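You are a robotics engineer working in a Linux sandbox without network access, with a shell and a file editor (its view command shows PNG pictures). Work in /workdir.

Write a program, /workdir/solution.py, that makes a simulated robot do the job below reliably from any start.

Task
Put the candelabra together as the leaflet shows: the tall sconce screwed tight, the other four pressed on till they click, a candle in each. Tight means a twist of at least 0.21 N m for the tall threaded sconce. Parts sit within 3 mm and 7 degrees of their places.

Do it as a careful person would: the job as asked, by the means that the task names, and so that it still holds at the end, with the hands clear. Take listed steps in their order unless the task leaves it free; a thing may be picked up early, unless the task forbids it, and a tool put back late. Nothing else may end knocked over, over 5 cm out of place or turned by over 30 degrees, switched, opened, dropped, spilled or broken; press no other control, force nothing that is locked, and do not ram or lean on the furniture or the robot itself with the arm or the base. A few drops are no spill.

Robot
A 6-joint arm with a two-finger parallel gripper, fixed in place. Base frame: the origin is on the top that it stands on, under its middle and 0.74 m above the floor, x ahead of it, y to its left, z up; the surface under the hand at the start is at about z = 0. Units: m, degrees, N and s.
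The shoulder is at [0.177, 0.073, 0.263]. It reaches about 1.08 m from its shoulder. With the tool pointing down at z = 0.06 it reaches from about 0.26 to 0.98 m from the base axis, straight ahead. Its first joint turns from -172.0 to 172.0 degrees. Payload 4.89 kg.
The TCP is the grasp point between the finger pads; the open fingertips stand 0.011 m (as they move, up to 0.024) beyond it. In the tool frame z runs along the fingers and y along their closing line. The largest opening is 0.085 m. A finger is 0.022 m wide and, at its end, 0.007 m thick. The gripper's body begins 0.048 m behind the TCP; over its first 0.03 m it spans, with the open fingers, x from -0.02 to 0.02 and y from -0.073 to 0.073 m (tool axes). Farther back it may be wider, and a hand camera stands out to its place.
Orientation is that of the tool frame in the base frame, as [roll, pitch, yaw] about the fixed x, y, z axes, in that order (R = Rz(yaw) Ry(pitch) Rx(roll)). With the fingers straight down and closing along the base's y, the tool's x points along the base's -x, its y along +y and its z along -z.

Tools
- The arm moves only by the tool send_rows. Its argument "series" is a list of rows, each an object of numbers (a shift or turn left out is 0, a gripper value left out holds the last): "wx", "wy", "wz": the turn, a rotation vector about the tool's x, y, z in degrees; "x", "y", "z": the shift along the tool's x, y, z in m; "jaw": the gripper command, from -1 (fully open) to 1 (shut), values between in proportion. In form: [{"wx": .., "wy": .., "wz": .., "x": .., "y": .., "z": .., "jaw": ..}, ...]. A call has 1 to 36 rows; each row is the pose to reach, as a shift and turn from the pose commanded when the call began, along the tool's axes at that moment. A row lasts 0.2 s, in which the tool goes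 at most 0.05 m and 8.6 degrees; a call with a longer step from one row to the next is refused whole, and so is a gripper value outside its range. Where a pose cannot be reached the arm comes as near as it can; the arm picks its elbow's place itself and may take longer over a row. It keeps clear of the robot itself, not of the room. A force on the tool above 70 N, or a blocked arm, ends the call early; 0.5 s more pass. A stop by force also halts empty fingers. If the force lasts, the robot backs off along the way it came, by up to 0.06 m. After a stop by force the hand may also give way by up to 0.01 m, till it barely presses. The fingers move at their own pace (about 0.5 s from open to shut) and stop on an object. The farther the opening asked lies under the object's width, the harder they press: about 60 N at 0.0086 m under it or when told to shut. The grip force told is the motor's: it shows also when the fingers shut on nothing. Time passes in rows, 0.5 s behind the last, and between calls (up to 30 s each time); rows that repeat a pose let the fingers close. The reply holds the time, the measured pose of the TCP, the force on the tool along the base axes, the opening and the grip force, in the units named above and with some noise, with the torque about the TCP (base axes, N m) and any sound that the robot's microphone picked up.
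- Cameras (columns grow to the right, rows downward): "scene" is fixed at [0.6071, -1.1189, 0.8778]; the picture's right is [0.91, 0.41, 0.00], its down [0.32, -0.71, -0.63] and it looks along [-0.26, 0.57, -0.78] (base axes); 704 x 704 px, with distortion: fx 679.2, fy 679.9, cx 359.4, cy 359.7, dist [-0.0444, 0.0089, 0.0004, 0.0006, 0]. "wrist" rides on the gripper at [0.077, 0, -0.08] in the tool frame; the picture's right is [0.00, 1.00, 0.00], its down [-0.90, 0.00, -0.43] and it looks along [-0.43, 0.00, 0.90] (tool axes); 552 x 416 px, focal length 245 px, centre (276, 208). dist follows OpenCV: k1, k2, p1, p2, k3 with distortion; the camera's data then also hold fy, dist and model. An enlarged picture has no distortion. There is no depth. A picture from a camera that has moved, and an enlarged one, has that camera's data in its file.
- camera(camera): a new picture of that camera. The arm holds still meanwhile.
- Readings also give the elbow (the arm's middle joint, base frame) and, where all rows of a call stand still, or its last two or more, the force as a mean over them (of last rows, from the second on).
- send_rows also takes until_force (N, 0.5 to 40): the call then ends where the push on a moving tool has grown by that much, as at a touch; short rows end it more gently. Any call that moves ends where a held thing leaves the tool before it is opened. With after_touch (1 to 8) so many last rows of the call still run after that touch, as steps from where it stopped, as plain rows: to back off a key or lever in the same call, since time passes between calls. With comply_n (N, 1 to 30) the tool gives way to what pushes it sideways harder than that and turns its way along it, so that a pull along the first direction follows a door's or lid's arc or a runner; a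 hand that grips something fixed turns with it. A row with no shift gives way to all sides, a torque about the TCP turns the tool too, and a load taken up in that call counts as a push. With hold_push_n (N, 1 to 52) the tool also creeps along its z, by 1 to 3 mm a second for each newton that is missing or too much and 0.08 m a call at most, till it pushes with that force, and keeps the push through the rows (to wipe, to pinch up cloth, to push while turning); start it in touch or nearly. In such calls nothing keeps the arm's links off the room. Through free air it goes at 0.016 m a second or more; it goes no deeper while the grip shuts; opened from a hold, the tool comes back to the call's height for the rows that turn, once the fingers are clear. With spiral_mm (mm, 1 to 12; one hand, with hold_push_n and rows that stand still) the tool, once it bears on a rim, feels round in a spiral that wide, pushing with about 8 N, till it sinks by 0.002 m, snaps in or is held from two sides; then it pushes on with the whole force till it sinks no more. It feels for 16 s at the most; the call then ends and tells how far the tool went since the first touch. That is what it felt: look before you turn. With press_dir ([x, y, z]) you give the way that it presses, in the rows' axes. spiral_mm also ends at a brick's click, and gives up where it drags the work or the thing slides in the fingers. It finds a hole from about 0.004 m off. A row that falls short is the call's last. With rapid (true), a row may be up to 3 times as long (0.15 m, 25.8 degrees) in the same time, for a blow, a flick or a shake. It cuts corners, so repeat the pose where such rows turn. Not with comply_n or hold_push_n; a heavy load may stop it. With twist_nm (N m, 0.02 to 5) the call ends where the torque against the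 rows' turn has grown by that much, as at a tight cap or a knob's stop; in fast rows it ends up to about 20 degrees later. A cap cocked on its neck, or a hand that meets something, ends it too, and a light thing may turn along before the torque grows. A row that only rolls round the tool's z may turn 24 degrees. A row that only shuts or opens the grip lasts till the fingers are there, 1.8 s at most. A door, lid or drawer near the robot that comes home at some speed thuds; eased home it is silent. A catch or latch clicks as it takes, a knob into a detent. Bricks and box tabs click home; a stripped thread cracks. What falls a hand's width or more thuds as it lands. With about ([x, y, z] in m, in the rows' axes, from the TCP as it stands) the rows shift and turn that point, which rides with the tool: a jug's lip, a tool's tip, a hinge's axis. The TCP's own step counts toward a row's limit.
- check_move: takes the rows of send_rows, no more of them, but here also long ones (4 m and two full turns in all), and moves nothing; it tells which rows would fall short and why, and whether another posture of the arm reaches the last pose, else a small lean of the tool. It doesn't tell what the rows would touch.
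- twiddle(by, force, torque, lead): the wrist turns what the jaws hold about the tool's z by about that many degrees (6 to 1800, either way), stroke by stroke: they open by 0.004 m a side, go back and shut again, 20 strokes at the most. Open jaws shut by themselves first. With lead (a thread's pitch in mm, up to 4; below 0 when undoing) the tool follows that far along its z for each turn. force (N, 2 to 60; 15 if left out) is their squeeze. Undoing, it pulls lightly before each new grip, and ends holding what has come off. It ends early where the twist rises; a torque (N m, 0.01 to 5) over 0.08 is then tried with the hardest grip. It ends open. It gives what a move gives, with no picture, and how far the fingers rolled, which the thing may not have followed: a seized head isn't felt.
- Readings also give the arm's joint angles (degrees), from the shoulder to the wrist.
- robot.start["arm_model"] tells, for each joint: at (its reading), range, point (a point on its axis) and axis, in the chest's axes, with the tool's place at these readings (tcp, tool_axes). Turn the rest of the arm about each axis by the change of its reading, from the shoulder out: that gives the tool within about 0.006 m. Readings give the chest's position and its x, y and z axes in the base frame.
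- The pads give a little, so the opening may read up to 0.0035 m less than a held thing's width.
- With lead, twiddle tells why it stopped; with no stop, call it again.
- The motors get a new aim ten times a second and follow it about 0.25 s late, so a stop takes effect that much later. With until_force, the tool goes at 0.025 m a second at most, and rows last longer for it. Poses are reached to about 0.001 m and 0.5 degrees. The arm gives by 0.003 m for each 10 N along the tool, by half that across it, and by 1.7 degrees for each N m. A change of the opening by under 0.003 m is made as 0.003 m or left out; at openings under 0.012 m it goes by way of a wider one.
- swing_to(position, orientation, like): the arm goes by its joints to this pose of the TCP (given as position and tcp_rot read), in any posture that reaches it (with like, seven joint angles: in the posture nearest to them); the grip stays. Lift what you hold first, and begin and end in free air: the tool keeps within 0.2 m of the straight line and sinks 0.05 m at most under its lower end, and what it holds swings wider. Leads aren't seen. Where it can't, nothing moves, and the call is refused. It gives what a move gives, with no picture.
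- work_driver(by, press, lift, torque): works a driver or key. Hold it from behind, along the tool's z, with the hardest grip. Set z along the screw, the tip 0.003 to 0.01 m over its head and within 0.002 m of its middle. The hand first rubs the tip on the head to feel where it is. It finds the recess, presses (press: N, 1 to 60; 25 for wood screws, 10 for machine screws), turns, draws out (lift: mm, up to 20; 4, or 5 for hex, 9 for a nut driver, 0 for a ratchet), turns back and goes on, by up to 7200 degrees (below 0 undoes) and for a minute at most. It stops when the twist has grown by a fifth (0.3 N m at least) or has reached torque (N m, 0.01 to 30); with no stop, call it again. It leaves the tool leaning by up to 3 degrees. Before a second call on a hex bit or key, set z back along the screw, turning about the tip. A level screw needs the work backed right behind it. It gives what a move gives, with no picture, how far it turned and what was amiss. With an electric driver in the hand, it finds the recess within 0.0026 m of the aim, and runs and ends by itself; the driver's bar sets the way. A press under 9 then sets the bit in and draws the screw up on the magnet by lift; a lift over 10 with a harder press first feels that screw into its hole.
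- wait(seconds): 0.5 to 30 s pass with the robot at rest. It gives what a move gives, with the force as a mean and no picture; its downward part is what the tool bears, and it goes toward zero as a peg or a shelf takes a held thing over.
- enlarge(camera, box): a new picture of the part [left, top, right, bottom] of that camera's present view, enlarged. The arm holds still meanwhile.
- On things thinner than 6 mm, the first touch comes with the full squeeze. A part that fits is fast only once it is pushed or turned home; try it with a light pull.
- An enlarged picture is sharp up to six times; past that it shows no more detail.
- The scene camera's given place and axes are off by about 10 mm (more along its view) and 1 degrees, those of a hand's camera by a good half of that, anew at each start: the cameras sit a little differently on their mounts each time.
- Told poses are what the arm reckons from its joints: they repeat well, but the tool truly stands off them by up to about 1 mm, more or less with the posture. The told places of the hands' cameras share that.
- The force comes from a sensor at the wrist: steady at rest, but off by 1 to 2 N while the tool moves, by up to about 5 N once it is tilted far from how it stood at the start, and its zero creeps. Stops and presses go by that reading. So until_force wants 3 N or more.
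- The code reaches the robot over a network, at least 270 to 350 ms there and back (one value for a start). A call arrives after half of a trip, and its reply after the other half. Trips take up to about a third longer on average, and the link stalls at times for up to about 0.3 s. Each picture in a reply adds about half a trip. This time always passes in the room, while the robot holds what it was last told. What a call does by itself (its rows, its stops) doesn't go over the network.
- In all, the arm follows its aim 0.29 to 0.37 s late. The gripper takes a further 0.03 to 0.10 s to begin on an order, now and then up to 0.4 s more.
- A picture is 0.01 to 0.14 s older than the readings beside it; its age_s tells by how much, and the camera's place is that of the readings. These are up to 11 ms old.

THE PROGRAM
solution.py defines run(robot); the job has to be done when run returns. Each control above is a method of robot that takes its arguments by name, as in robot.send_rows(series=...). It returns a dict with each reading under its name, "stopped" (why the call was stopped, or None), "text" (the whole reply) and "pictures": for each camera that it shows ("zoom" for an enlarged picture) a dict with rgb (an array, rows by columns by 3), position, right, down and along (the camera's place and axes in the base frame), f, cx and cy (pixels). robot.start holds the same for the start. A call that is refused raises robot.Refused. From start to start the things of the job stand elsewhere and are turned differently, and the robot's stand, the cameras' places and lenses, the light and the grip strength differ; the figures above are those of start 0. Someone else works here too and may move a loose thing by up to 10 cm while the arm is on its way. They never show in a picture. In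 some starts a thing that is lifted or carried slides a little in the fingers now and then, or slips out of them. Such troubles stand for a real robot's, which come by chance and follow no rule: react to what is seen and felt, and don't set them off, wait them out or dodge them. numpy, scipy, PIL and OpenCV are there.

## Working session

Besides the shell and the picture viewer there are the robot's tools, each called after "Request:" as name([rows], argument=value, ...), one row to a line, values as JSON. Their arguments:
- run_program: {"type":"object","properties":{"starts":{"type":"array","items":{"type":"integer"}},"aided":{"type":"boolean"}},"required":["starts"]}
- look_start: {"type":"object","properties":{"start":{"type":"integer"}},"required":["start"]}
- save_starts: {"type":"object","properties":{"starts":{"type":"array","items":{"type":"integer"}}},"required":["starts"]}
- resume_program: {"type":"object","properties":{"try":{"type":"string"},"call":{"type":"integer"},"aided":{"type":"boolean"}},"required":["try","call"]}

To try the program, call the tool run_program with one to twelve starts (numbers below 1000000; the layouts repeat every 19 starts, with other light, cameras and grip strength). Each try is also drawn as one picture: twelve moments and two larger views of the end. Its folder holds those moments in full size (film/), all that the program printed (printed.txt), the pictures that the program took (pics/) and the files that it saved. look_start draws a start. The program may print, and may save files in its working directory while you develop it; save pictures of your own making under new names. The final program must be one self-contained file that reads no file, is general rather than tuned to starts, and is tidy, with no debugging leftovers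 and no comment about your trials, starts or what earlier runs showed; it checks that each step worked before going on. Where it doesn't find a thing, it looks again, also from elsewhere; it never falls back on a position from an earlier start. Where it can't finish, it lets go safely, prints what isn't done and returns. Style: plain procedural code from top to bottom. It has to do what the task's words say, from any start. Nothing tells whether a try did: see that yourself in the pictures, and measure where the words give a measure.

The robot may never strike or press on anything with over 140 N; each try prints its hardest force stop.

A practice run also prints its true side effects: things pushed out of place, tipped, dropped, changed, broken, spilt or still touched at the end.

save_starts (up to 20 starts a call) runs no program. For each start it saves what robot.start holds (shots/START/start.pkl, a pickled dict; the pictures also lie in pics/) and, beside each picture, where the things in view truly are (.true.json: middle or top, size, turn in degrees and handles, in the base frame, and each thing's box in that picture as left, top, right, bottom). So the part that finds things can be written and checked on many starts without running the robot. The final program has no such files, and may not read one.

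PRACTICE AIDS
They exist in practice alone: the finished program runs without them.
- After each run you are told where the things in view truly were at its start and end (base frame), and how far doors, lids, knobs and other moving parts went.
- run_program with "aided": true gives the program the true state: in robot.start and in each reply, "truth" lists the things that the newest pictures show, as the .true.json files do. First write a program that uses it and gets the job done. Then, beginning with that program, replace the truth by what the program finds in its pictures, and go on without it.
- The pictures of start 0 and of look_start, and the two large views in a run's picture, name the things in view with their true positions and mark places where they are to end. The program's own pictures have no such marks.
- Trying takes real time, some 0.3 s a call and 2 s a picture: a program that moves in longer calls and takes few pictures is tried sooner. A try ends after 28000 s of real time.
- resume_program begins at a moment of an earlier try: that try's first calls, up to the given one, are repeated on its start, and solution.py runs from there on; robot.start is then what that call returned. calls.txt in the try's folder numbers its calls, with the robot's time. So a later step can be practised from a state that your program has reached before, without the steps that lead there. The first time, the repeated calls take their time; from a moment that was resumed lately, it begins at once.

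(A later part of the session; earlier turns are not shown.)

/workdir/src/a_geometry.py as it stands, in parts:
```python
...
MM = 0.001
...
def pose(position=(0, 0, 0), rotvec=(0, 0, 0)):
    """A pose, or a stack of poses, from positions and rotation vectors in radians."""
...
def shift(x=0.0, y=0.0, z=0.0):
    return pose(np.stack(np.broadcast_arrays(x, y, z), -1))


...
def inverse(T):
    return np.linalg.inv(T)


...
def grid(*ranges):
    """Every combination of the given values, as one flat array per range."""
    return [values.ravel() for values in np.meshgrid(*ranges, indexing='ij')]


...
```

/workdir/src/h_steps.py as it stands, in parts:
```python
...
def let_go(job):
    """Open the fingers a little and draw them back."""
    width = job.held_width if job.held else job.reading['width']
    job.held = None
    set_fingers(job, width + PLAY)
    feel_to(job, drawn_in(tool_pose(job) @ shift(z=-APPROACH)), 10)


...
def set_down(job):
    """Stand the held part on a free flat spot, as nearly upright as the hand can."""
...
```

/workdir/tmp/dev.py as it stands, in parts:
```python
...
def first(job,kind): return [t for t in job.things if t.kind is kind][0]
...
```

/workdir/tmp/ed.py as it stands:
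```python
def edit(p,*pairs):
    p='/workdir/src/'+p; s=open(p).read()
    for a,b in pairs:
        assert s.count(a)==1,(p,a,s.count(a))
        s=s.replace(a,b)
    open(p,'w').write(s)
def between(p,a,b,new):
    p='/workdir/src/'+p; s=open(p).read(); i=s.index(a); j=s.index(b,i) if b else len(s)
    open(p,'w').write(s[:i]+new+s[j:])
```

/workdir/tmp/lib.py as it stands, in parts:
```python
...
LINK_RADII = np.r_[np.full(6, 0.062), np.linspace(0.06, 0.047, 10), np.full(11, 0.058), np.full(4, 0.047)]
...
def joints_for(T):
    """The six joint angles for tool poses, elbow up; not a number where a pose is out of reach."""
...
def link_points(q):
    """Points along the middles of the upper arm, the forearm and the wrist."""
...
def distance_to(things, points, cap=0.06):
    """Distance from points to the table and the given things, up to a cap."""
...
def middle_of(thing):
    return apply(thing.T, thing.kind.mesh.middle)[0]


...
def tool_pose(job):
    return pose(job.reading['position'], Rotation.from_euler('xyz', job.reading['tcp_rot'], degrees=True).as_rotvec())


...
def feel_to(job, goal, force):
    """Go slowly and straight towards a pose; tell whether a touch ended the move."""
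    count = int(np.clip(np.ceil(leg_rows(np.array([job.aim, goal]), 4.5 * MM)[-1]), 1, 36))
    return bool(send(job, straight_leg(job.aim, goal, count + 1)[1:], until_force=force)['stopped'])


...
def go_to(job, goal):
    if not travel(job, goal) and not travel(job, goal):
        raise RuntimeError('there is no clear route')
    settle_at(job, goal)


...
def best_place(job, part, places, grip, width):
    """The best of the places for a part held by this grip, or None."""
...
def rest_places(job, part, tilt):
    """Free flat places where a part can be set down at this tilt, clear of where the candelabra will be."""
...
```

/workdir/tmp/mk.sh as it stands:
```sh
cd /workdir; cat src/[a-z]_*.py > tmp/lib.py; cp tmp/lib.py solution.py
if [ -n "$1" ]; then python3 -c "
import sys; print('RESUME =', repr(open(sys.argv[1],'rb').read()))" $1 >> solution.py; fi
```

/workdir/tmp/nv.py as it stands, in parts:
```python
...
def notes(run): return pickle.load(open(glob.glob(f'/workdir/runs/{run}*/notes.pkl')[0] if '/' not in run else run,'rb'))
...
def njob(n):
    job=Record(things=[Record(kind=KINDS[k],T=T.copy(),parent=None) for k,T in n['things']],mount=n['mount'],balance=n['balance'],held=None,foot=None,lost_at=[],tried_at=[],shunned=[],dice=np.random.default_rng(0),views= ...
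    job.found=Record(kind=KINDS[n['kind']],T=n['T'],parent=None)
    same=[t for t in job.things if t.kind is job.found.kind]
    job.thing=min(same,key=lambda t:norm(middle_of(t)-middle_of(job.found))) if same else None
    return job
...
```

```bash
cd /workdir; grep -B3 -A2 'jaw1.00' runs/036_start18/trace.txt runs/036_start50/trace.txt runs/036_start37/trace.txt -h | cut -c1-190 | grep -B3 -A2 'w2[345]\..* g[1-9]'| head -40; python3 - <<'E'
import sys; sys.path.insert(0,'tmp')
from ed import *
between('h_steps.py','def set_down','def move_to_better_rest','''def set_down(job):
    """Stand the held part on a free flat spot, as nearly upright as the hand can; the fingers may touch first."""
    part, grip = job.held, inverse(job.grasp)
    for above, tilt in zip(*grid((0.003, 0.015), part.kind.rests)):
        places = rest_places(job, part, tilt)
        places.poses = shift(z=above) @ places.poses
        place = best_place(job, part, places, grip, job.held_width)
        if place is not None:
            goal = shift(z=-above) @ place @ grip
            go_to(job, shift(z=above + 0.03) @ goal)
            if not feel_to(job, shift(z=-0.012) @ goal, 4):
                raise RuntimeError(f'there is nothing under the {part.kind.name}')
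            if (tool_pose(job) - goal)[2, 3] > 0.02:
                raise RuntimeError(f'something is in the way of the {part.kind.name}')
            part.T = pose((tool_pose(job) - goal)[:3, 3] * [1, 1, 0]) @ goal @ job.grasp
            return let_go(job)
    raise RuntimeError(f'there is no place to put the {part.kind.name} down')


''')
E
sh tmp/mk.sh; cat tmp/mc2.txt
```

```text
  76  205.6 send n3   -> p[ 182.9 -845.5  112. ] r[-172.4   -7.3   90.6] f[ 0.6 -0.4  0.5] t[0.06, 0.06, 0.0] w31.6 g0  
  77  209.9 send n17 {'until_force': 6}  -> p[ 173.5 -836.1   39.1] r[-172.4   -7.3   90.6] f[ 1.2 -0.6  0.6] t[0.07, 0.16, 0.0] w31.6 g0  
  78  211.4 send n1 {'until_force': 3}  -> p[ 173.7 -836.6   36.9] r[-172.4   -7.3   90.6] f[ 1.2 -0.5  1.2] t[0.02, 0.13, 0.0] w31.6 g0  stopped in row 1: the force on the tool changed by a
  79  212.7 send n1  jaw1.00 -> p[ 173.8 -836.5   37.2] r[-172.5   -7.3   90.6] f[1.2 0.  2. ] t[0.12, 0.1, 0.08] w24.4 g64  
  80  217.1 send n17 {'until_force': 9}  -> p[ 173.3 -835.7  111.4] r[-172.4   -7.3   90.6] f[ 1.4 -0.2 -1.8] t[0.03, 0.18, -0.02] w24.4 g64  
  81  221.6 send n17 {'until_force': 9}  -> p[ 173.2 -835.6  185.7] r[-172.4   -7.3   90.6] f[ 1.2 -0.4 -1.7] t[0.05, 0.16, -0.02] w24.4 g64  
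--
  50  140.6 send n3   -> p[ 185.7 -805.7  112.2] r[-175.1   -0.1   89.5] f[ 0.1 -0.1  0.3] t[-0.01, 0.01, 0.0] w32.4 g0  
  51  144.9 send n17 {'until_force': 6}  -> p[ 179.6 -805.8   37.2] r[-175.1   -0.1   89.5] f[0.2 0.  0. ] t[0.0, 0.03, -0.01] w32.4 g0  
  52  146.1 send n1 {'until_force': 3}  -> p[ 179.5 -805.6   33.8] r[-175.1   -0.1   89.5] f[-0.3  0.9  2.6] t[-0.07, -0.07, 0.03] w32.4 g0  
  53  147.5 send n1  jaw1.00 -> p[ 179.7 -805.1   34.2] r[-174.9    0.1   89.5] f[0.2 0.6 3. ] t[0.02, -0.04, -0.01] w24.5 g60  
  54  151.9 send n17 {'until_force': 9}  -> p[ 180.1 -804.6  108.7] r[-174.9    0.1   89.5] f[ 0.  -0.2 -2.2] t[0.02, 0.0, -0.02] w24.5 g60  
  55  156.6 send n17 {'until_force': 9}  -> p[ 180.6 -804.4  183.2] r[-174.9    0.1   89.5] f[ 0.  -0.1 -2.4] t[0.01, 0.01, -0.01] w24.5 g60  
--
# 12 [99] 266s second long arm at [ 560.6 -420.2    8.5] tilt 0.1 yaw -75.3 m0.71 s0.85 [-0.   0.4 -0. ] err [ 0.6 -0.2 -0.5] ttilt 0 tyaw 104.0
 100  267.9 send n3   -> p[ 560.2 -420.3  101.5] r[-179.8   -0.2  104.8] f[0.5 0.2 0.8] t[-0.03, 0.07, 0.01] w31.7 g0  
 101  272.3 send n17 {'until_force': 6}  -> p[ 559.8 -419.5   26.5] r[-179.8   -0.2  104.8] f[0.3 0.3 0.5] t[-0.05, 0.03, 0.01] w31.7 g0  
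 102  273.7 send n1  jaw1.00 -> p[ 559.8 -419.4   26.5] r[-180.     0.1  104.8] f[0.2 0.2 0.6] t[-0.24, 0.03, -0.05] w24.0 g59  
 103  278.1 send n17 {'until_force': 9}  -> p[ 559.8 -418.7  101.4] r[-180.     0.1  104.8] f[ 0.1  0.6 -2. ] t[-0.09, 0.02, -0.01] w24.0 g60  
 104  282.5 send n17   -> p[ 321.3 -550.3  214.8] r[-179.9    0.3   -0.1] f[ 0.8  0.3 -1.3] t[-0.05, 0.1, -0.01] w24.0 g60  
--
  40  117.8 send n4   -> p[ 409.9 -619.6  171. ] r[-179.8    0.1  -89. ] f[0.6 0.6 0.2] t[-0.08, 0.07, 0.01] w20.0 g0  
--
  76  219.0 send n3   -> p[ 183.6 -820.4  113.7] r[-172.5   -7.5   90.2] f[0.3 1.8 0.9] t[-0.3, 0.02, 0.04] w31.4 g0  
  77  223.4 send n17 {'until_force': 6}  -> p[ 173.4 -811.3   39.6] r[-172.5   -7.5   90.2] f[0.5 1.4 1. ] t[-0.22, 0.05, 0.05] w31.4 g0  
  78  224.6 send n1 {'until_force': 3}  -> p[ 173.6 -811.1   36. ] r[-172.6   -7.5   90.2] f[-0.1  1.7  0.3] t[-0.25, -0.03, 0.03] w31.4 g0  
  79  226.0 send n1  jaw1.00 -> p[ 173.7 -810.9   36.3] r[-172.3   -7.2   90.3] f[0.3 1.8 1.1] t[-0.17, -0.01, 0.06] w24.4 g48  
  80  230.4 send n17 {'until_force': 9}  -> p[ 173.7 -810.5  111. ] r[-172.2   -7.2   90.2] f[ 0.2  1.1 -1.7] t[-0.13, 0.03, 0.02] w24.4 g48  
  81  235.0 send n17 {'until_force': 9}  -> p[ 173.9 -810.4  185.8] r[-172.2   -7.2   90.2] f[ 0.2  1.6 -1.4] t[-0.2, 0.02, 0.03] w24.4 g48  
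0 long arm 0 ok 2s [] foot [ -2. 153.] board [-143.   49.]
0 bead 0 ok 1s [] foot [-67.  77.] board [-110.  -45.]
0 short arm 0 ok 2s [] foot [  98. -105.] board [130.   7.]
0 tall sconce 90 ok 1s ['tall>0'] foot [-117. -185.] board [  91. -218.]
0 drip sconce 180 ok 8s ['drip>115', 'drip>47'] foot [-169.  147.] board [-222.  -98.]
0 drip sconce 0 ok 1s [] foot [  78. -119.] board [132. -17.]
0 drip sconce 47 ok 2s ['drip>0'] foot [-98.  71.] board [-120.  -74.]
0 drip sconce 0 ok 1s [] foot [-195.  219.] board [-297.  -84.]
0 candle 90 ok 4s ['cand>0'] foot [ -70. -131.] board [  69. -151.]
0 candle 90 ok 3s ['cand>0'] foot [ 109. -168.] board [191. -15.]
0 candle 90 ok 1s ['lift30'] foot [ -34. -106.] board [  65. -107.]
0 candle 90 ok 1s [] foot [  96. -198.] board [209. -41.]
0 candle 90 ok 2s ['cand>0'] foot [  72. -217.] board [214. -71.]
1 long arm 0 ok 0s [] foot [-112.   13.] board [ -54. -163.]
1 bead 90 ok 6s ['bead>0'] foot [-202.   41.] board [-134. -113.]
1 short arm 0 ok 2s ['shor>0'] foot [ 30. 123.] board [111. -94.]
1 tall sconce 90 ok 12s ['tall>90', 'tall>0'] foot [-46.  96.] board [  31. -100.]
1 drip sconce 47 ok 1s [] foot [-220.  -78.] board [-183. -223.]
1 drip sconce 0 ok 1s [] foot [-153. -104.] board [-125. -266.]
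1 drip sconce 0 ok 3s ['drip>0'] foot [-42.  93.] board [  34. -104.]
1 drip sconce 0 ok 1s ['drip>0'] foot [-431.   98.] board [-341.    1.]
1 candle 90 ok 1s ['lift50'] foot [ 9. 88.] board [  81. -123.]
1 candle 90 FAIL timeout 240s [] foot [224. 174.] board [312. -95.]
```

Request:
run_program(starts=[37,50,43,20,21,22], aided=true)

```text
start 37: the program ran to its end; ended at 1213 s after 463 calls; force stops 0; side effects: none; picture: runs/037_start37/film.png
truly, at the start (base frame, m): iron candelabra foot middle [0.41, -0.62, 0.069], turned 91.0 degrees; long cross arm middle [0.171, -0.833, 0.018], turned -89.0 degrees; short red candle middle [0.38, -0.335, 0.068], turned 90.0 degrees; short red candle middle [0.38, -0.275, 0.068], turned 90.0 degrees; short cross arm middle [0.22, -0.315, 0.018], turned 90.0 degrees; short red candle middle [0.38, -0.215, 0.068], turned 90.0 degrees; short red candle middle [0.315, -0.305, 0.068], turned 90.0 degrees; oak spacer bead middle [0.3, -0.75, 0.025], turned 90.0 degrees; short red candle middle [0.315, -0.245, 0.068], turned 90.0 degrees; drip sconce middle [0.302, -0.855, 0.026], turned 144.0 degrees; drip sconce middle [0.38, -0.875, 0.026], turned 90.0 degrees; drip sconce middle [0.38, -0.795, 0.026], turned 90.0 degrees; drip sconce middle [0.522, -0.752, 0.017], turned 56.0 degrees; tall threaded sconce middle [0.417, -0.411, 0.024], turned 169.0 degrees
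truly, at the end (base frame, m): iron candelabra foot middle [0.5, -0.559, 0.06], turned 75.0 degrees; long cross arm middle [0.499, -0.559, 0.064], turned 165.0 degrees; short red candle middle [0.393, -0.53, 0.133], turned 90.0 degrees; short red candle middle [0.606, -0.588, 0.133], turned 92.0 degrees; short cross arm middle [0.5, -0.559, 0.106], turned 75.0 degrees; short red candle middle [0.48, -0.633, 0.175], turned 74.0 degrees; short red candle middle [0.52, -0.486, 0.175], turned 105.0 degrees; oak spacer bead middle [0.5, -0.559, 0.082], turned 103.0 degrees; short red candle middle [0.5, -0.559, 0.184], turned 95.0 degrees; drip sconce middle [0.393, -0.53, 0.083], turned 150.0 degrees; drip sconce middle [0.606, -0.588, 0.083], turned 120.0 degrees; drip sconce middle [0.52, -0.486, 0.125], turned 108.0 degrees; drip sconce middle [0.48, -0.633, 0.125], turned 52.0 degrees; tall threaded sconce middle [0.5, -0.559, 0.129], turned 94.0 degrees; blue felt board middle [0.295, -0.55, 0.018], turned 90.0 degrees
The candelabra is put together.
time 1213 calls 463 cpu 71

start 50: the program ran to its end; ended at 1329 s after 515 calls; force stops 0; side effects: none; picture: runs/037_start50/film.png
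truly, at the start (base frame, m): iron candelabra foot middle [0.32, -0.55, 0.069], turned 90.0 degrees; long cross arm middle [0.177, -0.805, 0.018], turned 89.0 degrees; short red candle middle [0.38, -0.335, 0.068], turned 90.0 degrees; short red candle middle [0.38, -0.275, 0.068], turned 90.0 degrees; short cross arm middle [0.166, -0.279, 0.017], turned -7.0 degrees; short red candle middle [0.38, -0.215, 0.068], turned 90.0 degrees; short red candle middle [0.315, -0.305, 0.068], turned 90.0 degrees; oak spacer bead middle [0.33, -0.746, 0.025], turned -155.0 degrees; short red candle middle [0.315, -0.245, 0.068], turned 90.0 degrees; drip sconce middle [0.329, -0.871, 0.026], turned 88.0 degrees; drip sconce middle [0.496, -0.891, 0.017], turned -78.0 degrees; drip sconce middle [0.412, -0.784, 0.026], turned 61.0 degrees; drip sconce middle [0.4, -0.667, 0.026], turned 7.0 degrees; tall threaded sconce middle [0.353, -0.408, 0.024], turned 96.0 degrees; blue felt board middle [0.295, -0.55, 0.018], turned 90.0 degrees
truly, at the end (base frame, m): iron candelabra foot middle [0.32, -0.551, 0.069], turned 90.0 degrees; long cross arm middle [0.32, -0.551, 0.073], turned 0.0 degrees; short red candle middle [0.21, -0.551, 0.142], turned 59.0 degrees; short red candle middle [0.32, -0.475, 0.184], turned 78.0 degrees; short cross arm middle [0.32, -0.551, 0.115], turned -90.0 degrees; short red candle middle [0.32, -0.551, 0.193], turned 59.0 degrees; short red candle middle [0.429, -0.55, 0.142], turned 91.0 degrees; oak spacer bead middle [0.32, -0.55, 0.091], turned -148.0 degrees; short red candle middle [0.321, -0.627, 0.184], turned 77.0 degrees; drip sconce middle [0.43, -0.55, 0.092], turned 104.0 degrees; drip sconce middle [0.21, -0.551, 0.092],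 turned 0.0 degrees; drip sconce middle [0.32, -0.475, 0.134], turned 61.0 degrees; drip sconce middle [0.321, -0.627, 0.134], turned 11.0 degrees; tall threaded sconce middle [0.32, -0.551, 0.138], turned -108.0 degrees; blue felt board middle [0.295, -0.55, 0.018], turned 90.0 degrees; candelabra leaflet middle [0.025, -0.581, 0.133], turned 90.0 degrees
Trying again: the tall sconce slipped out of the fingers.
Trying again: the drip sconce slipped out of the fingers.
The candelabra is put together.
time 1328 calls 515 cpu 83

start 43: the program ran to its end; ended at 1218 s after 469 calls; force stops 0; side effects: none; picture: runs/037_start43/film.png
truly, at the start (base frame, m): iron candelabra foot middle [0.248, -0.582, 0.069], turned -18.0 degrees; long cross arm middle [0.087, -0.78, 0.018], turned 106.0 degrees; short red candle middle [0.28, -0.335, 0.068], turned 90.0 degrees; short red candle middle [0.28, -0.275, 0.068], turned 90.0 degrees; short cross arm middle [0.12, -0.315, 0.018], turned 90.0 degrees; short red candle middle [0.28, -0.215, 0.068], turned 90.0 degrees; short red candle middle [0.215, -0.305, 0.068], turned 90.0 degrees; oak spacer bead middle [0.2, -0.75, 0.025], turned 90.0 degrees; short red candle middle [0.215, -0.245, 0.068], turned 90.0 degrees; drip sconce middle [0.204, -0.858, 0.026], turned 161.0 degrees; drip sconce middle [0.369, -0.875, 0.017], turned 1.0 degrees; drip sconce middle [0.278, -0.811, 0.026], turned 90.0 degrees; drip sconce middle [0.289, -0.731, 0.026], turned 117.0 degrees; tall threaded sconce middle [0.34, -0.388, 0.018], turned -2.0 degrees; candelabra leaflet middle [-0.085, -0.483, 0.133], turned 92.0 degrees; blue felt board middle [0.195, -0.55, 0.018], turned 90.0 degrees
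truly, at the end (base frame, m): iron candelabra foot middle [0.24, -0.541, 0.069], turned 15.0 degrees; long cross arm middle [0.24, -0.541, 0.073], turned -165.0 degrees; short red candle middle [0.133, -0.57, 0.142], turned 75.0 degrees; short red candle middle [0.221, -0.468, 0.184], turned 75.0 degrees; short cross arm middle [0.241, -0.541, 0.115], turned 105.0 degrees; short red candle middle [0.24, -0.541, 0.193], turned 73.0 degrees; short red candle middle [0.347, -0.514, 0.142], turned 104.0 degrees; oak spacer bead middle [0.24, -0.541, 0.091], turned 91.0 degrees; short red candle middle [0.259, -0.615, 0.184], turned 90.0 degrees; drip sconce middle [0.346, -0.513, 0.092], turned 179.0 degrees; drip sconce middle [0.134, -0.57, 0.092], turned 53.0 degrees; drip sconce middle [0.221, -0.468, 0.134], turned 83.0 degrees; drip sconce middle [0.26, -0.615, 0.134], turned 121.0 degrees; tall threaded sconce middle [0.24, -0.541, 0.138], turned -78.0 degrees; blue felt board middle [0.195, -0.55, 0.018], turned 90.0 degrees
The candelabra is put together.
time 1217 calls 469 cpu 68

start 20: the program ran to its end; ended at 1258 s after 466 calls; force stops 0; side effects: none; picture: runs/037_start20/film.png
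truly, at the start (base frame, m): iron candelabra foot middle [0.433, -0.553, 0.068], turned 102.0 degrees; long cross arm middle [0.196, -0.853, 0.018], turned -108.0 degrees; short red candle middle [0.38, -0.335, 0.068], turned 90.0 degrees; short red candle middle [0.38, -0.275, 0.068], turned 90.0 degrees; short cross arm middle [0.2, -0.303, 0.018], turned -4.0 degrees; short red candle middle [0.38, -0.215, 0.068], turned 90.0 degrees; short red candle middle [0.315, -0.305, 0.068], turned 90.0 degrees; oak spacer bead middle [0.3, -0.75, 0.025], turned 90.0 degrees; short red candle middle [0.315, -0.245, 0.068], turned 90.0 degrees; drip sconce middle [0.309, -0.893, 0.026], turned 24.0 degrees; drip sconce middle [0.531, -0.773, 0.017], turned -59.0 degrees; drip sconce middle [0.443, -0.781, 0.017], turned 7.0 degrees; drip sconce middle [0.373, -0.743, 0.026], turned 124.0 degrees; tall threaded sconce middle [0.283, -0.657, 0.024], turned 109.0 degrees; candelabra leaflet middle [0.023, -0.619, 0.133], turned 88.0 degrees
truly, at the end (base frame, m): iron candelabra foot middle [0.499, -0.16, 0.06], turned 165.0 degrees; long cross arm middle [0.498, -0.16, 0.065], turned -105.0 degrees; short red candle middle [0.572, -0.179, 0.175], turned 120.0 degrees; short red candle middle [0.527, -0.053, 0.133], turned 120.0 degrees; short cross arm middle [0.499, -0.16, 0.106], turned -15.0 degrees; short red candle middle [0.471, -0.266, 0.133], turned 90.0 degrees; short red candle middle [0.499, -0.159, 0.184], turned 126.0 degrees; oak spacer bead middle [0.498, -0.16, 0.082], turned 142.0 degrees; short red candle middle [0.426, -0.14, 0.175], turned 119.0 degrees; drip sconce middle [0.471, -0.266, 0.083], turned 57.0 degrees; drip sconce middle [0.426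, -0.14, 0.125], turned -30.0 degrees; drip sconce middle [0.526, -0.053, 0.083], turned 61.0 degrees; drip sconce middle [0.572, -0.18, 0.125], turned 163.0 degrees; tall threaded sconce middle [0.499, -0.16, 0.129], turned -40.0 degrees
The candelabra is put together.
time 1258 calls 466 cpu 71

start 21: the program ran to its end; ended at 1117 s after 425 calls; force stops 0; side effects: none; picture: runs/037_start21/film.png
truly, at the start (base frame, m): iron candelabra foot middle [0.615, 0.163, 0.069], turned 45.0 degrees; long cross arm middle [0.36, 0.088, 0.018], turned -131.0 degrees; short red candle middle [0.81, 0.272, 0.068], turned 45.0 degrees; short red candle middle [0.852, 0.315, 0.068], turned 45.0 degrees; short cross arm middle [0.711, 0.4, 0.018], turned 45.0 degrees; short red candle middle [0.894, 0.357, 0.068], turned 45.0 degrees; short red candle middle [0.785, 0.339, 0.068], turned 45.0 degrees; oak spacer bead middle [0.515, 0.081, 0.025], turned -66.0 degrees; short red candle middle [0.827, 0.382, 0.068], turned 45.0 degrees; drip sconce middle [0.437, 0.006, 0.026], turned 41.0 degrees; drip sconce middle [0.45, -0.132, 0.026], turned 150.0 degrees; drip sconce middle [0.533, -0.085, 0.017], turned 130.0 degrees; drip sconce middle [0.541, 0.004, 0.026], turned 45.0 degrees; tall threaded sconce middle [0.813, 0.093, 0.015], turned 135.0 degrees; candelabra leaflet middle [0.429, 0.381, 0.133], turned 46.0 degrees; blue felt board middle [0.598, 0.18, 0.018], turned 45.0 degrees
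truly, at the end (base frame, m): iron candelabra foot middle [0.64, 0.18, 0.069], turned 90.0 degrees; long cross arm middle [0.64, 0.18, 0.073], turned 0.0 degrees; short red candle middle [0.53, 0.181, 0.142], turned 44.0 degrees; short red candle middle [0.641, 0.256, 0.184], turned 45.0 degrees; short cross arm middle [0.64, 0.18, 0.115], turned 90.0 degrees; short red candle middle [0.64, 0.181, 0.193], turned 35.0 degrees; short red candle middle [0.75, 0.179, 0.142], turned 29.0 degrees; oak spacer bead middle [0.64, 0.18, 0.091], turned -57.0 degrees; short red candle middle [0.64, 0.104, 0.184], turned 30.0 degrees; drip sconce middle [0.641, 0.256, 0.134], turned 68.0 degrees; drip sconce middle [0.53, 0.181, 0.092], turned -164.0 degrees; drip sconce middle [0.75, 0.179, 0.092], turned 153.0 degrees; drip sconce middle [0.64, 0.104, 0.134], turned 57.0 degrees; tall threaded sconce middle [0.64, 0.18, 0.138], turned 154.0 degrees; blue felt board middle [0.598, 0.18, 0.018], turned 45.0 degrees; candelabra leaflet middle [0.429, 0.381, 0.133], turned 46.0 degrees
The candelabra is put together.
time 1117 calls 425 cpu 54

start 22: the program ran to its end; ended at 1278 s after 493 calls; force stops 0; side effects: none; picture: runs/037_start22/film.png
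truly, at the start (base frame, m): iron candelabra foot middle [0.422, -0.492, 0.065], turned -15.0 degrees; long cross arm middle [0.151, -0.809, 0.018], turned 91.0 degrees; short red candle middle [0.325, -0.349, 0.068], turned 90.0 degrees; short red candle middle [0.325, -0.289, 0.068], turned 90.0 degrees; short cross arm middle [0.165, -0.329, 0.018], turned 90.0 degrees; short red candle middle [0.325, -0.229, 0.068], turned 90.0 degrees; short red candle middle [0.26, -0.319, 0.068], turned 90.0 degrees; oak spacer bead middle [0.269, -0.579, 0.025], turned -109.0 degrees; short red candle middle [0.26, -0.259, 0.068], turned 90.0 degrees; drip sconce middle [0.252, -0.849, 0.026], turned 90.0 degrees; drip sconce middle [0.327, -0.889, 0.026], turned 90.0 degrees; drip sconce middle [0.461, -0.776, 0.017], turned 149.0 degrees; drip sconce middle [0.336, -0.687, 0.026], turned 14.0 degrees; tall threaded sconce middle [0.424, -0.372, 0.015], turned 168.0 degrees; candelabra leaflet middle [-0.029, -0.508, 0.133], turned 92.0 degrees; blue felt board middle [0.241, -0.564, 0.018], turned 90.0 degrees
truly, at the end (base frame, m): iron candelabra foot middle [0.475, -0.54, 0.06], turned -15.0 degrees; long cross arm middle [0.475, -0.54, 0.064], turned 165.0 degrees; short red candle middle [0.368, -0.51, 0.133], turned 90.0 degrees; short red candle middle [0.58, -0.569, 0.133], turned 105.0 degrees; short cross arm middle [0.475, -0.54, 0.106], turned 74.0 degrees; short red candle middle [0.455, -0.613, 0.175], turned 89.0 degrees; short red candle middle [0.496, -0.467, 0.175], turned 104.0 degrees; oak spacer bead middle [0.475, -0.539, 0.082], turned -84.0 degrees; short red candle middle [0.475, -0.54, 0.184], turned 105.0 degrees; drip sconce middle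 [0.369, -0.51, 0.083], turned 100.0 degrees; drip sconce middle [0.581, -0.569, 0.083], turned 105.0 degrees; drip sconce middle [0.496, -0.467, 0.125], turned 165.0 degrees; drip sconce middle [0.455, -0.613, 0.125], turned 25.0 degrees; tall threaded sconce middle [0.475, -0.54, 0.129], turned 125.0 degrees
Trying again: the foot is not where it was.
Trying again: the fingers met something on the way to the tall sconce.
Trying again: the fingers met something on the way to the tall sconce.
The candelabra is put together.
time 1278 calls 493 cpu 69
```

```bash
cd /workdir; grep -c . tmp/mc2.txt; grep -E 'FAIL|NO' tmp/mc2.txt; cat tmp/sm.py
```

```text
77
1 candle 90 FAIL timeout 240s [] foot [224. 174.] board [312. -95.]
1 candle 90 FAIL timeout 240s [] foot [174. 226.] board [277. -32.]
1 candle 90 FAIL timeout 240s [] foot [40. 99.] board [ 114. -120.]
2 candle 90 ok 2s ['NOLIFT', 'lift30', 'cand>0'] foot [126. 151.] board [225. -12.]
3 candle 90 FAIL timeout 240s [] foot [127.   2.] board [  86. -109.]
3 candle 90 FAIL timeout 240s [] foot [324. -42.] board [222.  40.]
4 candle 90 FAIL timeout 240s ['cand>0'] foot [-78.  86.] board [135.  53.]
4 candle 90 FAIL timeout 240s [] foot [174.  85.] board [  93. -196.]
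5 candle 90 FAIL timeout 240s [] foot [104. 172.] board [ 203. -100.]
"""compact summary of a run's notes: only the unusual ones"""
import sys,re
for run in sys.argv[1:]:
    print('==',run)
    prev=None
    for l in open(f'/workdir/runs/{run}/trace.txt'):
        l=l.rstrip()
        if l.startswith('##'): print(l[3:].split(', cpu')[0].replace('checkpoint','CP').replace('after call','@'),end=' | '); continue
        if l.startswith('#'):
            m=re.match(r'# (\d+) \[(\d+)\] (\d+)s (\w+) (.*?) at \[(.*?)\] tilt ([\d.]+) yaw (\S+) m([\d.]+) s([\d.]+) (.*)',l)
            tag,kind,tilt,match,rest=m[4],m[5],float(m[7]),float(m[9]),m[11]
            e=re.search(r'err \[(.*?)\] ttilt (\d+)',rest)
            bad=False
            if e and tag not in('rested',):
                err=[float(x) for x in e[1].split()]; bad=max(abs(err[0]),abs(err[1]))>1.9 or abs(err[2])>2.4 or abs(tilt-float(e[2]))>2.5
            if tag in('locate','second','grasp','foot') and match<0.56: bad=True
            if tag=='lower':
                v=[float(x) for x in re.search(r'\[(.*?)\]',rest)[1].split()]; bad=v[0]>1.5 or v[1]>(7 if kind.startswith('tall') else 3) or v[2]>1.5
            if tag=='seated':
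                v=[float(x) for x in re.search(r'\[(.*?)\]',rest)[1].split()]; bad=v[0]>1.8 or abs(v[1])>1.5 or v[2]>2
            if tag=='place' or tag=='locate' and (tilt>3 or kind==prev): bad=True
            if tag=='locate': prev=kind if kind not in ('candle','drip sconce') else None
            if bad: print('\n  ',l[2:190],end='')
        elif re.search(r'thud|crack|left the|blocked|above 70|clatter|knock',l): print('\n  !!',l[:230],end='')
    print()
```

```bash
cd /workdir; python3 tmp/sm.py 037_start22 037_start20 037_start50 037_start43 037_start37 037_start21 | cut -c1-230
```

```text
== 037_start22

   1 [39] 99s foot foot at [ 421.5 -492.4   65.2] tilt 4.2 yaw -15.0 m0.47 s0.35 [-1.8  0.3 -6.4] err [-53.5  47.6   5.2] ttilt 0 tyaw -15.0
   2 [39] 99s place foot at [ 460. -540.   60.] tilt 0.0 yaw 150.0 m0.00 s0.00 False
   3 [42] 107s second foot at [ 421.1 -492.2   65.2] tilt 4.3 yaw 165.0 m0.07 s0.99 [-0.4  0.1 -0. ] err [-53.9  47.8   5.2] ttilt 0 tyaw -15.0
   5 [63] 158s place foot at [ 474.9 -540.3   59.9] tilt 0.0 yaw 164.3 m0.00 s0.00 True
   6 [63] 158s place foot at [ 474.9 -540.3   59.9] tilt 0.0 yaw 164.3 m0.00 s0.00 TrueCP 1 @ 63, 158 s | CP 2 @ 86, 222 s | CP 3 @ 109, 274 s | CP 4 @ 132, 330 s | 
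   31 [137] 341s locate tall sconce at [ 424.  -372.3   14.5] tilt 89.7 yaw 18.4 m0.83 s1.00 2 err [-0.  -0.3 -0.5] ttilt 90 tyaw 168.0
  !!  142  355.4 send n17 {'until_force': 6}  -> p[ 425.6 -357.    46.5] r[-179.1  -37.4 -102.2] f[ 1.1  1.1 -0.2] t[-0.11, 0.14, -0.15] w36.4 g0  stopped in row 17: the arm was blocked (forearm on something outside);
   35 [162] 409s locate tall sconce at [ 424.1 -372.4   14.4] tilt 90.1 yaw -141.4 m0.84 s1.00 2 err [ 0.1 -0.4 -0.6] ttilt 90 tyaw 168.0
  !!  166  420.4 send n17 {'until_force': 6}  -> p[ 427.5 -355.3   48.7] r[179.   37.9  77.6] f[1.4 0.6 0. ] t[-0.03, 0.17, -0.16] w36.4 g0  stopped in row 17: the arm was blocked (forearm on something outside);
   39 [186] 470s locate tall sconce at [ 424.1 -372.5   14. ] tilt 90.3 yaw 43.8 m0.85 s1.00 2 err [ 0.1 -0.5 -0. ] ttilt 90 tyaw 168.0
   42 [204] 516s locate tall sconce at [ 520.4 -239.8   20.9] tilt 0.1 yaw 0.8 m0.71 s1.00 20 err [-0.6  0.2 -0.1] ttilt 0 tyaw 90.0CP 5 @ 242, 711 s | CP 6 @ 266, 770 s | CP 7 @ 295, 837 s | CP 8 @ 338, 938 s | CP 9 @ 364, 1000 s
== 037_start20

   1 [25] 64s locate short arm at [ 200.1 -302.7   24.2] tilt 2.8 yaw 176.0 m0.60 s1.00 20 err [0.1 0.3 6.2] ttilt 0 tyaw -4.0
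   3 [29] 76s locate long arm at [ 196.3 -850.5   24.2] tilt 5.7 yaw -108.4 m0.62 s0.97 20 err [0.3 2.5 6.2] ttilt 0 tyaw -108.0
   6 [54] 148s place foot at [ 500. -160.   60.] tilt 0.0 yaw 75.0 m0.00 s0.00 False
   9 [84] 224s place foot at [ 499.2 -160.1   59.7] tilt 0.0 yaw 75.0 m0.00 s0.00 TrueCP 1 @ 84, 224 s | 
   10 [88] 237s locate long arm at [ 195.6 -852.7   17.7] tilt 0.5 yaw -108.3 m0.81 s0.87 2 err [-0.4  0.3 -0.3] ttilt 0 tyaw -108.0CP 2 @ 105, 285 s | CP 3 @ 127, 341 s | CP 4 @ 150, 402 s | 
   34 [154] 413s locate tall sconce at [ 285.2 -655.8   23.1] tilt 90.7 yaw 46.5 m0.84 s0.98 2 err [ 0.2  0.2 -0.9] ttilt 90 tyaw 22.0
   37 [169] 456s locate tall sconce at [ 316.  -599.9   29.7] tilt 0.3 yaw 163.2 m0.81 s0.89 2 err [ 0.   0.1 -0.3] ttilt 0 tyaw -28.0CP 5 @ 211, 670 s | CP 6 @ 234, 732 s | CP 7 @ 258, 792 s | CP 8 @ 288, 868 s | CP 9 @ 332, 976 
== 037_start50

   2 [42] 115s place foot at [ 320.4 -550.4   69.3] tilt 0.0 yaw 0.1 m0.00 s0.00 TrueCP 1 @ 42, 115 s | 
   6 [64] 177s locate long arm at [ 560.3 -420.4   10. ] tilt 1.8 yaw -75.1 m0.80 s0.98 2 err [ 0.3 -0.4  1. ] ttilt 0 tyaw 105.0
   11 [80] 213s lower long arm at [ 320.3 -550.6  111.5] tilt 0.3 yaw 0.4 m0.00 s0.00 [ 0.2 37.7  0.3]CP 2 @ 85, 225 s | CP 3 @ 110, 279 s | 
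   23 [114] 289s locate short arm at [ 166.2 -279.9   18.3] tilt 5.6 yaw -6.7 m0.78 s1.00 2 err [ 0.2 -0.9  1.3] ttilt 6 tyaw -7.0
   26 [132] 338s locate short arm at [ 520.5 -320.9   10. ] tilt 0.2 yaw -105.2 m0.87 s1.00 2 err [0.5 0.1 1. ] ttilt 0 tyaw 75.0CP 4 @ 152, 383 s | 
   34 [159] 397s locate tall sconce at [ 356.8 -407.4   24.1] tilt 87.3 yaw -101.6 m0.80 s1.00 2 err [ 0.8 -0.4  0.1] ttilt 90 tyaw 30.0
   36 [162] 404s second tall sconce at [ 358.7 -407.8   24.1] tilt 88.1 yaw 33.2 m0.56 s1.00 [ 1.9 -0.3 -0. ] err [ 2.7 -0.8  0.1] ttilt 90 tyaw 30.0
   38 [193] 486s locate tall sconce at [ 530.4 -291.7   21.4] tilt 0.1 yaw -0.4 m0.76 s1.00 2 err [0.4 0.3 0.4] ttilt 0 tyaw 175.0CP 5 @ 229, 680 s | CP 6 @ 255, 745 s | CP 7 @ 282, 809 s | CP 8 @ 306, 867 s | 
  !!  333  933.0 send n17 {'until_force': 9}  -> p[ 560.2 -419.7   65.1] r[ 180.    -0.1 -157.4] f[ 0.7  1.  -0.1] t[-0.16, 0.12, -0.02] w0.0 g46  stopped in row 7: the held thing left the tool; the commanded pose isCP 9 @ 378, 10
== 037_start43

   2 [40] 109s place foot at [ 240. -540.   69.] tilt 0.0 yaw 15.0 m0.00 s0.00 False
   5 [70] 183s place foot at [ 240.1 -540.9   69.7] tilt 0.0 yaw 14.8 m0.00 s0.00 TrueCP 1 @ 70, 183 s | 
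   6 [75] 198s locate long arm at [  86.4 -780.4   19.7] tilt 3.6 yaw 106.4 m0.82 s1.00 2 err [-0.6 -0.4  1.7] ttilt 0 tyaw 106.0CP 2 @ 91, 240 s | CP 3 @ 116, 295 s | 
   25 [141] 363s locate short arm at [ 459.  -259.7    9.4] tilt 3.1 yaw -59.9 m0.80 s0.97 2 err [-0.  -0.7  0.4] ttilt 0 tyaw 120.0CP 4 @ 159, 406 s | 
   33 [165] 418s locate tall sconce at [ 340.1 -387.7   18.9] tilt 73.7 yaw 178.3 m0.86 s1.00 2 err [0.1 0.3 0.9] ttilt 73 tyaw 7.0
   36 [185] 473s locate tall sconce at [ 459.7 -260.7   21.7] tilt 0.1 yaw -0.3 m0.77 s1.00 2 err [-0.3  0.3  0.7] ttilt 0 tyaw -103.0CP 5 @ 223, 668 s | CP 6 @ 246, 725 s | CP 7 @ 273, 790 s | CP 8 @ 300, 855 s | CP 9 @ 341, 951 
== 037_start37

   2 [37] 94s place foot at [ 500. -560.   60.] tilt 0.0 yaw 165.0 m0.00 s0.00 False
   5 [64] 169s place foot at [ 499.9 -558.9   60.3] tilt 0.0 yaw 164.8 m0.00 s0.00 TrueCP 1 @ 64, 169 s | 
   9 [87] 241s locate long arm at [ 539.8 -219.9   10.4] tilt 1.3 yaw -75.7 m0.76 s0.98 2 err [0.8 0.1 1.4] ttilt 0 tyaw -76.0CP 2 @ 105, 285 s | CP 3 @ 128, 338 s | CP 4 @ 153, 398 s | 
   33 [157] 407s locate tall sconce at [ 417.6 -407.1   24. ] tilt 89.6 yaw -99.4 m0.83 s1.00 20 err [-0.4 -0.1  0. ] ttilt 90 tyaw 79.0
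   36 [177] 460s locate tall sconce at [ 239.2 -459.1   29.9] tilt 0.1 yaw -1.6 m0.77 s1.00 2 err [ 0.2 -0.1 -0.1] ttilt 0 tyaw -60.0CP 5 @ 216, 656 s | CP 6 @ 241, 718 s | CP 7 @ 267, 778 s | CP 8 @ 313, 885 s | CP 9 @ 337, 945 s
== 037_start21

   2 [38] 98s place foot at [640. 180.  69.] tilt 0.0 yaw 0.0 m0.00 s0.00 False
   5 [66] 173s place foot at [639.8 179.7  69.2] tilt 0.0 yaw 179.7 m0.00 s0.00 TrueCP 1 @ 66, 173 s | CP 2 @ 87, 231 s | CP 3 @ 110, 282 s | CP 4 @ 132, 335 s | 
   30 [136] 344s locate tall sconce at [813.5  93.2  14.5] tilt 90.1 yaw 162.9 m0.79 s1.00 2 err [ 0.5  0.2 -0.5] ttilt 90 tyaw 135.0
   33 [151] 388s locate tall sconce at [697.6 -62.9  20.4] tilt 0.1 yaw 0.7 m0.77 s1.00 2 err [ 0.6  0.1 -0.6] ttilt 0 tyaw 0.0CP 5 @ 188, 590 s | CP 6 @ 212, 649 s | CP 7 @ 239, 714 s | CP 8 @ 266, 777 s | CP 9 @ 294, 845 s | CP 
```

```bash
cd /workdir; grep -n -B3 -A2 'forearm' runs/037_start22/trace.txt | cut -c1-260; grep '^#' runs/037_start20/trace.txt | head -10 | cut -c1-900; cat > tmp/q7.py <<'E'
from nv import *
N=notes('037_start22'); job=njob(N[32])
for p,r in (([425.6,-357,46.5],[-179.1,-37.4,-102.2]),([427.5,-355.3,48.7],[179,37.9,77.6])):
    T=pose(np.array(p)*MM,Rotation.from_euler('xyz',r,degrees=True).as_rotvec()); q=joints_for(T); L=link_points(q)
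    print(np.degrees(q)); print((L/MM).round()[[0,5,6,9,12,15,16,21,22,26,30]])
    for t in job.things:
        g=distance_to([t],L,0.2)-LINK_RADII
        if g.min()<0.06: print(t.kind.name,g.argmin(),g.min()/MM,middle_of(t)/MM)
E
python3 tmp/q7.py; ls runs/037_start22/film
```

```text
128- 139  347.7 send n12   -> p[ 437.2 -310.7   88.4] r[-180.   -37.1 -101.6] f[0.8 0.7 0.5] t[0.02, 0.07, -0.1] w36.4 g0  
129-# 33 [140] 348s second tall sconce at [ 423.6 -372.    14.6] tilt 89.7 yaw 78.0 m0.74 s1.00 [-0.4  0.3  0. ] err [-0.4  0.  -0.4] ttilt 90 tyaw 168.0
130- 141  350.0 send n3   -> p[ 437.1 -310.6   88.3] r[ 180.   -37.  -101.7] f[0.7 0.6 0.4] t[0.02, 0.07, -0.09] w36.4 g0  
131: 142  355.4 send n17 {'until_force': 6}  -> p[ 425.6 -357.    46.5] r[-179.1  -37.4 -102.2] f[ 1.1  1.1 -0.2] t[-0.11, 0.14, -0.15] w36.4 g0  stopped in row 17: the arm was blocked (forearm on something outside);
132- 143  356.9 send n1  jaw-0.04 -> p[ 425.7 -357.    46.3] r[-179.2  -37.4 -102.2] f[ 1.2  1.1 -0.2] t[-0.11, 0.14, -0.15] w44.3 g0  
133- 144  361.4 send n17 {'until_force': 10}  -> p[ 434.1 -312.   106. ] r[-179.2  -37.4 -102.2] f[1.1 0.  0.9] t[0.1, 0.1, -0.13] w44.3 g0  
--
147- 163  411.3 send n1  jaw0.13 -> p[ 432. -386.  115.] r[-179.9    0.2  120.2] f[-0.6  0.5  0.2] t[-0.08, -0.1, -0.01] w36.4 g0  
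148- 164  414.6 send n11   -> p[ 436.8 -310.4   87.8] r[179.9  37.5  78.1] f[1.  0.1 0.5] t[0.05, 0.1, -0.09] w36.4 g0  
149-# 37 [165] 415s second tall sconce at [ 424.1 -372.3   14.6] tilt 90.1 yaw 77.4 m0.82 s1.00 [0.  0.1 0. ] err [ 0.1 -0.3 -0.4] ttilt 90 tyaw 168.0
150: 166  420.4 send n17 {'until_force': 6}  -> p[ 427.5 -355.3   48.7] r[179.   37.9  77.6] f[1.4 0.6 0. ] t[-0.03, 0.17, -0.16] w36.4 g0  stopped in row 17: the arm was blocked (forearm on something outside);
151- 167  421.8 send n1  jaw-0.04 -> p[ 427.5 -355.6   48.6] r[179.   37.9  77.6] f[1.3 1.2 0. ] t[-0.06, 0.19, -0.17] w44.3 g0  
152- 168  426.3 send n17 {'until_force': 10}  -> p[ 435.7 -310.7  107.3] r[179.   37.9  77.6] f[1.2 1.6 0.6] t[-0.08, 0.13, -0.14] w44.3 g0  
# 0 [21] 52s survey board at [ 293.4 -551.4   18.1] tilt 0.0 yaw 89.9 m0.70 s0.33 [('stand', [5.0, -59.0, 199.0], 0), ('board', [293.0, -551.0, 18.0], 0), ('leaflet', [44.0, -620.0, 138.0], 28), ('candle', [379.0, -337.0, 69.0], 0), ('candle', [379.0, -277.0, 68.0], 0), ('candle', [379.0, -217.0, 68.0], 0), ('candle', [314.0, -306.0, 69.0], 0), ('candle', [314.0, -246.0, 68.0], 0), ('long arm', [193.0, -853.0, 17.0], 1), ('drip sconce', [370.0, -741.0, 25.0], 176), ('drip sconce', [441.0, -782.0, 15.0], 1), ('drip sconce', [307.0, -894.0, 26.0], 0), ('bead', [298.0, -751.0, 23.0], 0), ('tall sconce', [281.0, -658.0, 23.0], 89), ('short arm', [198.0, -305.0, 17.0], 1), ('drip sconce', [530.0, -776.0, 16.0], 4)]
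# 1 [25] 64s locate short arm at [ 200.1 -302.7   24.2] tilt 2.8 yaw 176.0 m0.60 s1.00 20 err [0.1 0.3 6.2] ttilt 0 tyaw -4.0
# 2 [25] 64s rested short arm at [ 200.1 -302.7   24.2] tilt 0.0 yaw 175.9 m0.00 s0.00 6.7 err [0.1 0.3 6.2] ttilt 0 tyaw -4.0
# 3 [29] 76s locate long arm at [ 196.3 -850.5   24.2] tilt 5.7 yaw -108.4 m0.62 s0.97 20 err [0.3 2.5 6.2] ttilt 0 tyaw -108.0
# 4 [29] 76s rested long arm at [ 196.3 -850.5   24.2] tilt 5.7 yaw -108.4 m0.00 s0.00 5.9 err [0.3 2.5 6.2] ttilt 0 tyaw -108.0
# 5 [54] 148s foot foot at [ 432.7 -553.    68.3] tilt 6.6 yaw 13.1 m0.68 s0.57 [ 1.2 -4.6  4.5] err [-0.3  0.   0.3] ttilt 6 tyaw 102.0
# 6 [54] 148s place foot at [ 500. -160.   60.] tilt 0.0 yaw 75.0 m0.00 s0.00 False
# 7 [59] 160s second foot at [ 432.7 -552.9   68.3] tilt 6.6 yaw 13.0 m0.71 s1.00 [0.1 0.  0. ] err [-0.3  0.1  0.3] ttilt 6 tyaw 102.0
# 8 [84] 224s foot foot at [ 499.2 -160.1   59.7] tilt 0.0 yaw 75.0 m0.67 s0.56 [ 1.5 -4.9  5. ] err [ 0.2 -0.1 -0.3] ttilt 0 tyaw 165.0
# 9 [84] 224s place foot at [ 499.2 -160.1   59.7] tilt 0.0 yaw 75.0 m0.00 s0.00 True
[ -45.77   40.48  130.88  195.07  119.82 -130.27]
[[ 249.    3.  415.]
 [ 351. -101.  586.]
 [ 252. -198.  586.]
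 [ 266. -212.  457.]
 [ 280. -226.  328.]
 [ 294. -240.  199.]
 [ 279. -254.  199.]
 [ 389. -147.  199.]
 [ 376. -134.  190.]
 [ 453. -213.  239.]
 [ 445. -254.  183.]]
stand 0 36.93546438114969 [  5. -59. 199.]
candle 16 31.645886072919968 [ 324.51 -288.94   67.03]
candle 18 18.814170119004096 [ 324.32 -228.94   67.05]
candle 16 37.78353715741599 [ 259.6  -319.14   67.03]
candle 16 19.117110277172312 [ 259.41 -259.14   67.04]
[-45.23  40.36 130.81 194.95 120.44  50.27]
[[ 249.    5.  415.]
 [ 352.  -98.  587.]
 [ 254. -195.  587.]
 [ 268. -210.  458.]
 [ 282. -224.  328.]
 [ 296. -238.  199.]
 [ 282. -252.  199.]
 [ 391. -144.  199.]
 [ 378. -131.  191.]
 [ 455. -209.  240.]
 [ 447. -251.  184.]]
stand 0 36.951041875135786 [  5. -59. 199.]
candle 16 31.761181207576822 [ 324.51 -288.94   67.03]
candle 18 19.830767905247242 [ 324.32 -228.94   67.05]
candle 16 39.888981325474475 [ 259.6  -319.14   67.03]
candle 16 20.36956328040055 [ 259.41 -259.14   67.04]
00_0s.png
01_52s.png
02_99s.png
03_149s.png
04_215s.png
05_301s.png
06_381s.png
07_528s.png
08_779s.png
09_963s.png
10_1129s.png
11_1278s.png
```

```bash
cd /workdir; sed -n 140,146p runs/037_start22/calls.txt | cut -c1-200; cat > solution.py <<'E'
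import cv2, numpy as np
def run(robot):
    print({k:v for k,v in robot.start.items() if k not in ('pictures','arm_model','truth')})
    p=robot.camera(camera='scene')['pictures']['scene']
    d=np.array([0.3,-0.25,0.16])-p['position']; u=p['cx']+p['f']*d@p['right']/(d@p['along']); v=p['cy']+p['f']*d@p['down']/(d@p['along'])
    robot.enlarge(camera='scene',box=[int(max(u-110,0)),int(max(v-110,0)),int(u+110),int(v+110)])
    robot.camera(camera='wrist')
E
```

```text
140 348.2 s enlarge
141 350.0 s send_rows
142 355.4 s send_rows
143 356.9 s send_rows
144 361.4 s send_rows
145 367.6 s send_rows
146 368.1 s enlarge
```

Request:
resume_program(try="037_start22", call=142, aided=true)

```text
start 22: the program crashed; ended at 357 s after 2 calls; force stops 0; side effects: none; picture: runs/038_start22/film.png
truly, at the start (base frame, m): iron candelabra foot middle [0.422, -0.492, 0.065], turned -15.0 degrees; long cross arm middle [0.151, -0.809, 0.018], turned 91.0 degrees; short red candle middle [0.325, -0.349, 0.068], turned 90.0 degrees; short red candle middle [0.325, -0.289, 0.068], turned 90.0 degrees; short cross arm middle [0.165, -0.329, 0.018], turned 90.0 degrees; short red candle middle [0.325, -0.229, 0.068], turned 90.0 degrees; short red candle middle [0.26, -0.319, 0.068], turned 90.0 degrees; oak spacer bead middle [0.269, -0.579, 0.025], turned -109.0 degrees; short red candle middle [0.26, -0.259, 0.068], turned 90.0 degrees; drip sconce middle [0.252, -0.849, 0.026], turned 90.0 degrees; drip sconce middle [0.327, -0.889, 0.026], turned 90.0 degrees; drip sconce middle [0.461, -0.776, 0.017], turned 149.0 degrees; drip sconce middle [0.336, -0.687, 0.026], turned 14.0 degrees; tall threaded sconce middle [0.424, -0.372, 0.015],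 turned 168.0 degrees; candelabra leaflet middle [-0.029, -0.508, 0.133], turned 92.0 degrees; blue felt board middle [0.241, -0.564, 0.018], turned 90.0 degrees
truly, at the end (base frame, m): iron candelabra foot middle [0.475, -0.54, 0.06], turned -15.0 degrees; long cross arm middle [0.475, -0.54, 0.065], turned 165.0 degrees; short red candle middle [0.325, -0.349, 0.068], turned 90.0 degrees; short red candle middle [0.325, -0.289, 0.068], turned 90.0 degrees; short cross arm middle [0.476, -0.541, 0.107], turned 74.0 degrees; short red candle middle [0.325, -0.228, 0.068], turned 90.0 degrees; short red candle middle [0.26, -0.319, 0.068], turned 90.0 degrees; oak spacer bead middle [0.476, -0.54, 0.082], turned -84.0 degrees; short red candle middle [0.26, -0.259, 0.068], turned 90.0 degrees; drip sconce middle [0.252, -0.849, 0.026], turned 90.0 degrees; drip sconce middle [0.327, -0.889, 0.026], turned 90.0 degrees; drip sconce middle [0.461, -0.776, 0.017], turned 149.0 degrees; drip sconce middle [0.336, -0.687, 0.026], turned 14.0 degrees; tall threaded sconce middle [0.424, -0.372, 0.015], turned 168.0 degrees; blue felt board middle [0.241, -0.564, 0.018], turned 90.0 degrees
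{'stopped': 'stopped in row 17: the arm was blocked (forearm on something outside); the commanded pose is now the measured one', 'text': "time_s: 355.4\nposition: [0.4256, -0.3571, 0.0464]\ntcp_rot: [-179.1, -37.4, -102.2]\nft_force: [1.1, 1.1, -0.2]\ntorque: [-0.11, 0.14, -0.15]\nwidth: 0.0364\ngrasp_force: 0.0\njoint angles: [-45.9, 40.5, 0.0, 130.9, 195.2, 119.8, -130.4]\nelbow: [0.2568, -0.1927, 0.5859]\njoints allow a turn about the tool's z of: [300.0, -40.0]\nthe forearm leant on something, up to 78 N\nchest position: [0.0002, -0.0, 0.263]\nchest axes: [[1.0, 0.0, 0.0], [0.0, 1.0, 0.0], [0.0, 0.0, 1.0]]\nhardest press of base, trunk or arm so far: 76 N\nstops so far: 1\nstopped in row 17: the arm was blocked (forearm on something outside); the commanded pose is now the measured one", 'time_s': 355.4, 'position': [0.4256, -0.3571, 0.0464], 'tcp_rot': [-179.1, -37.4, -102.2], 'ft_force': [1.1, 1.1, -0.2], 'torque': [-0.11, 0.14, -0.15], 'width': 0.0364, 'grasp_force': 0.0, 'joint angles': [-45.9, 40.5, 0.0, 130.9, 195.2, 119.8, -130.4], 'elbow': [0.2568, -0.1927, 0.5859], "joints allow a turn about the tool's z of": [300.0, -40.0], 'the forearm leant on something, up to 78 N': '', 'chest position': [0.0002, -0.0, 0.263], 'chest axes': [[1.0, 0.0, 0.0], [0.0, 1.0, 0.0], [0.0, 0.0, 1.0]], 'hardest press of base, trunk or arm so far': '76 N', 'stops so far': 1, 'stopped in row 17': 'the arm was blocked (forearm on something outside); the commanded pose is now the measured one'}
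Traceback (most recent call last):
  File "solution.py", line 6, in run
    robot.enlarge(camera='scene',box=[int(max(u-110,0)),int(max(v-110,0)),int(u+110),int(v+110)])
    ~~~~~~~~~~~~~^^^^^^^^^^^^^^^^^^^^^^^^^^^^^^^^^^^^^^^^^^^^^^^^^^^^^^^^^^^^^^^^^^^^^^^^^^^^^^^^
Refused: 721 is not a number from 0 to 704
```

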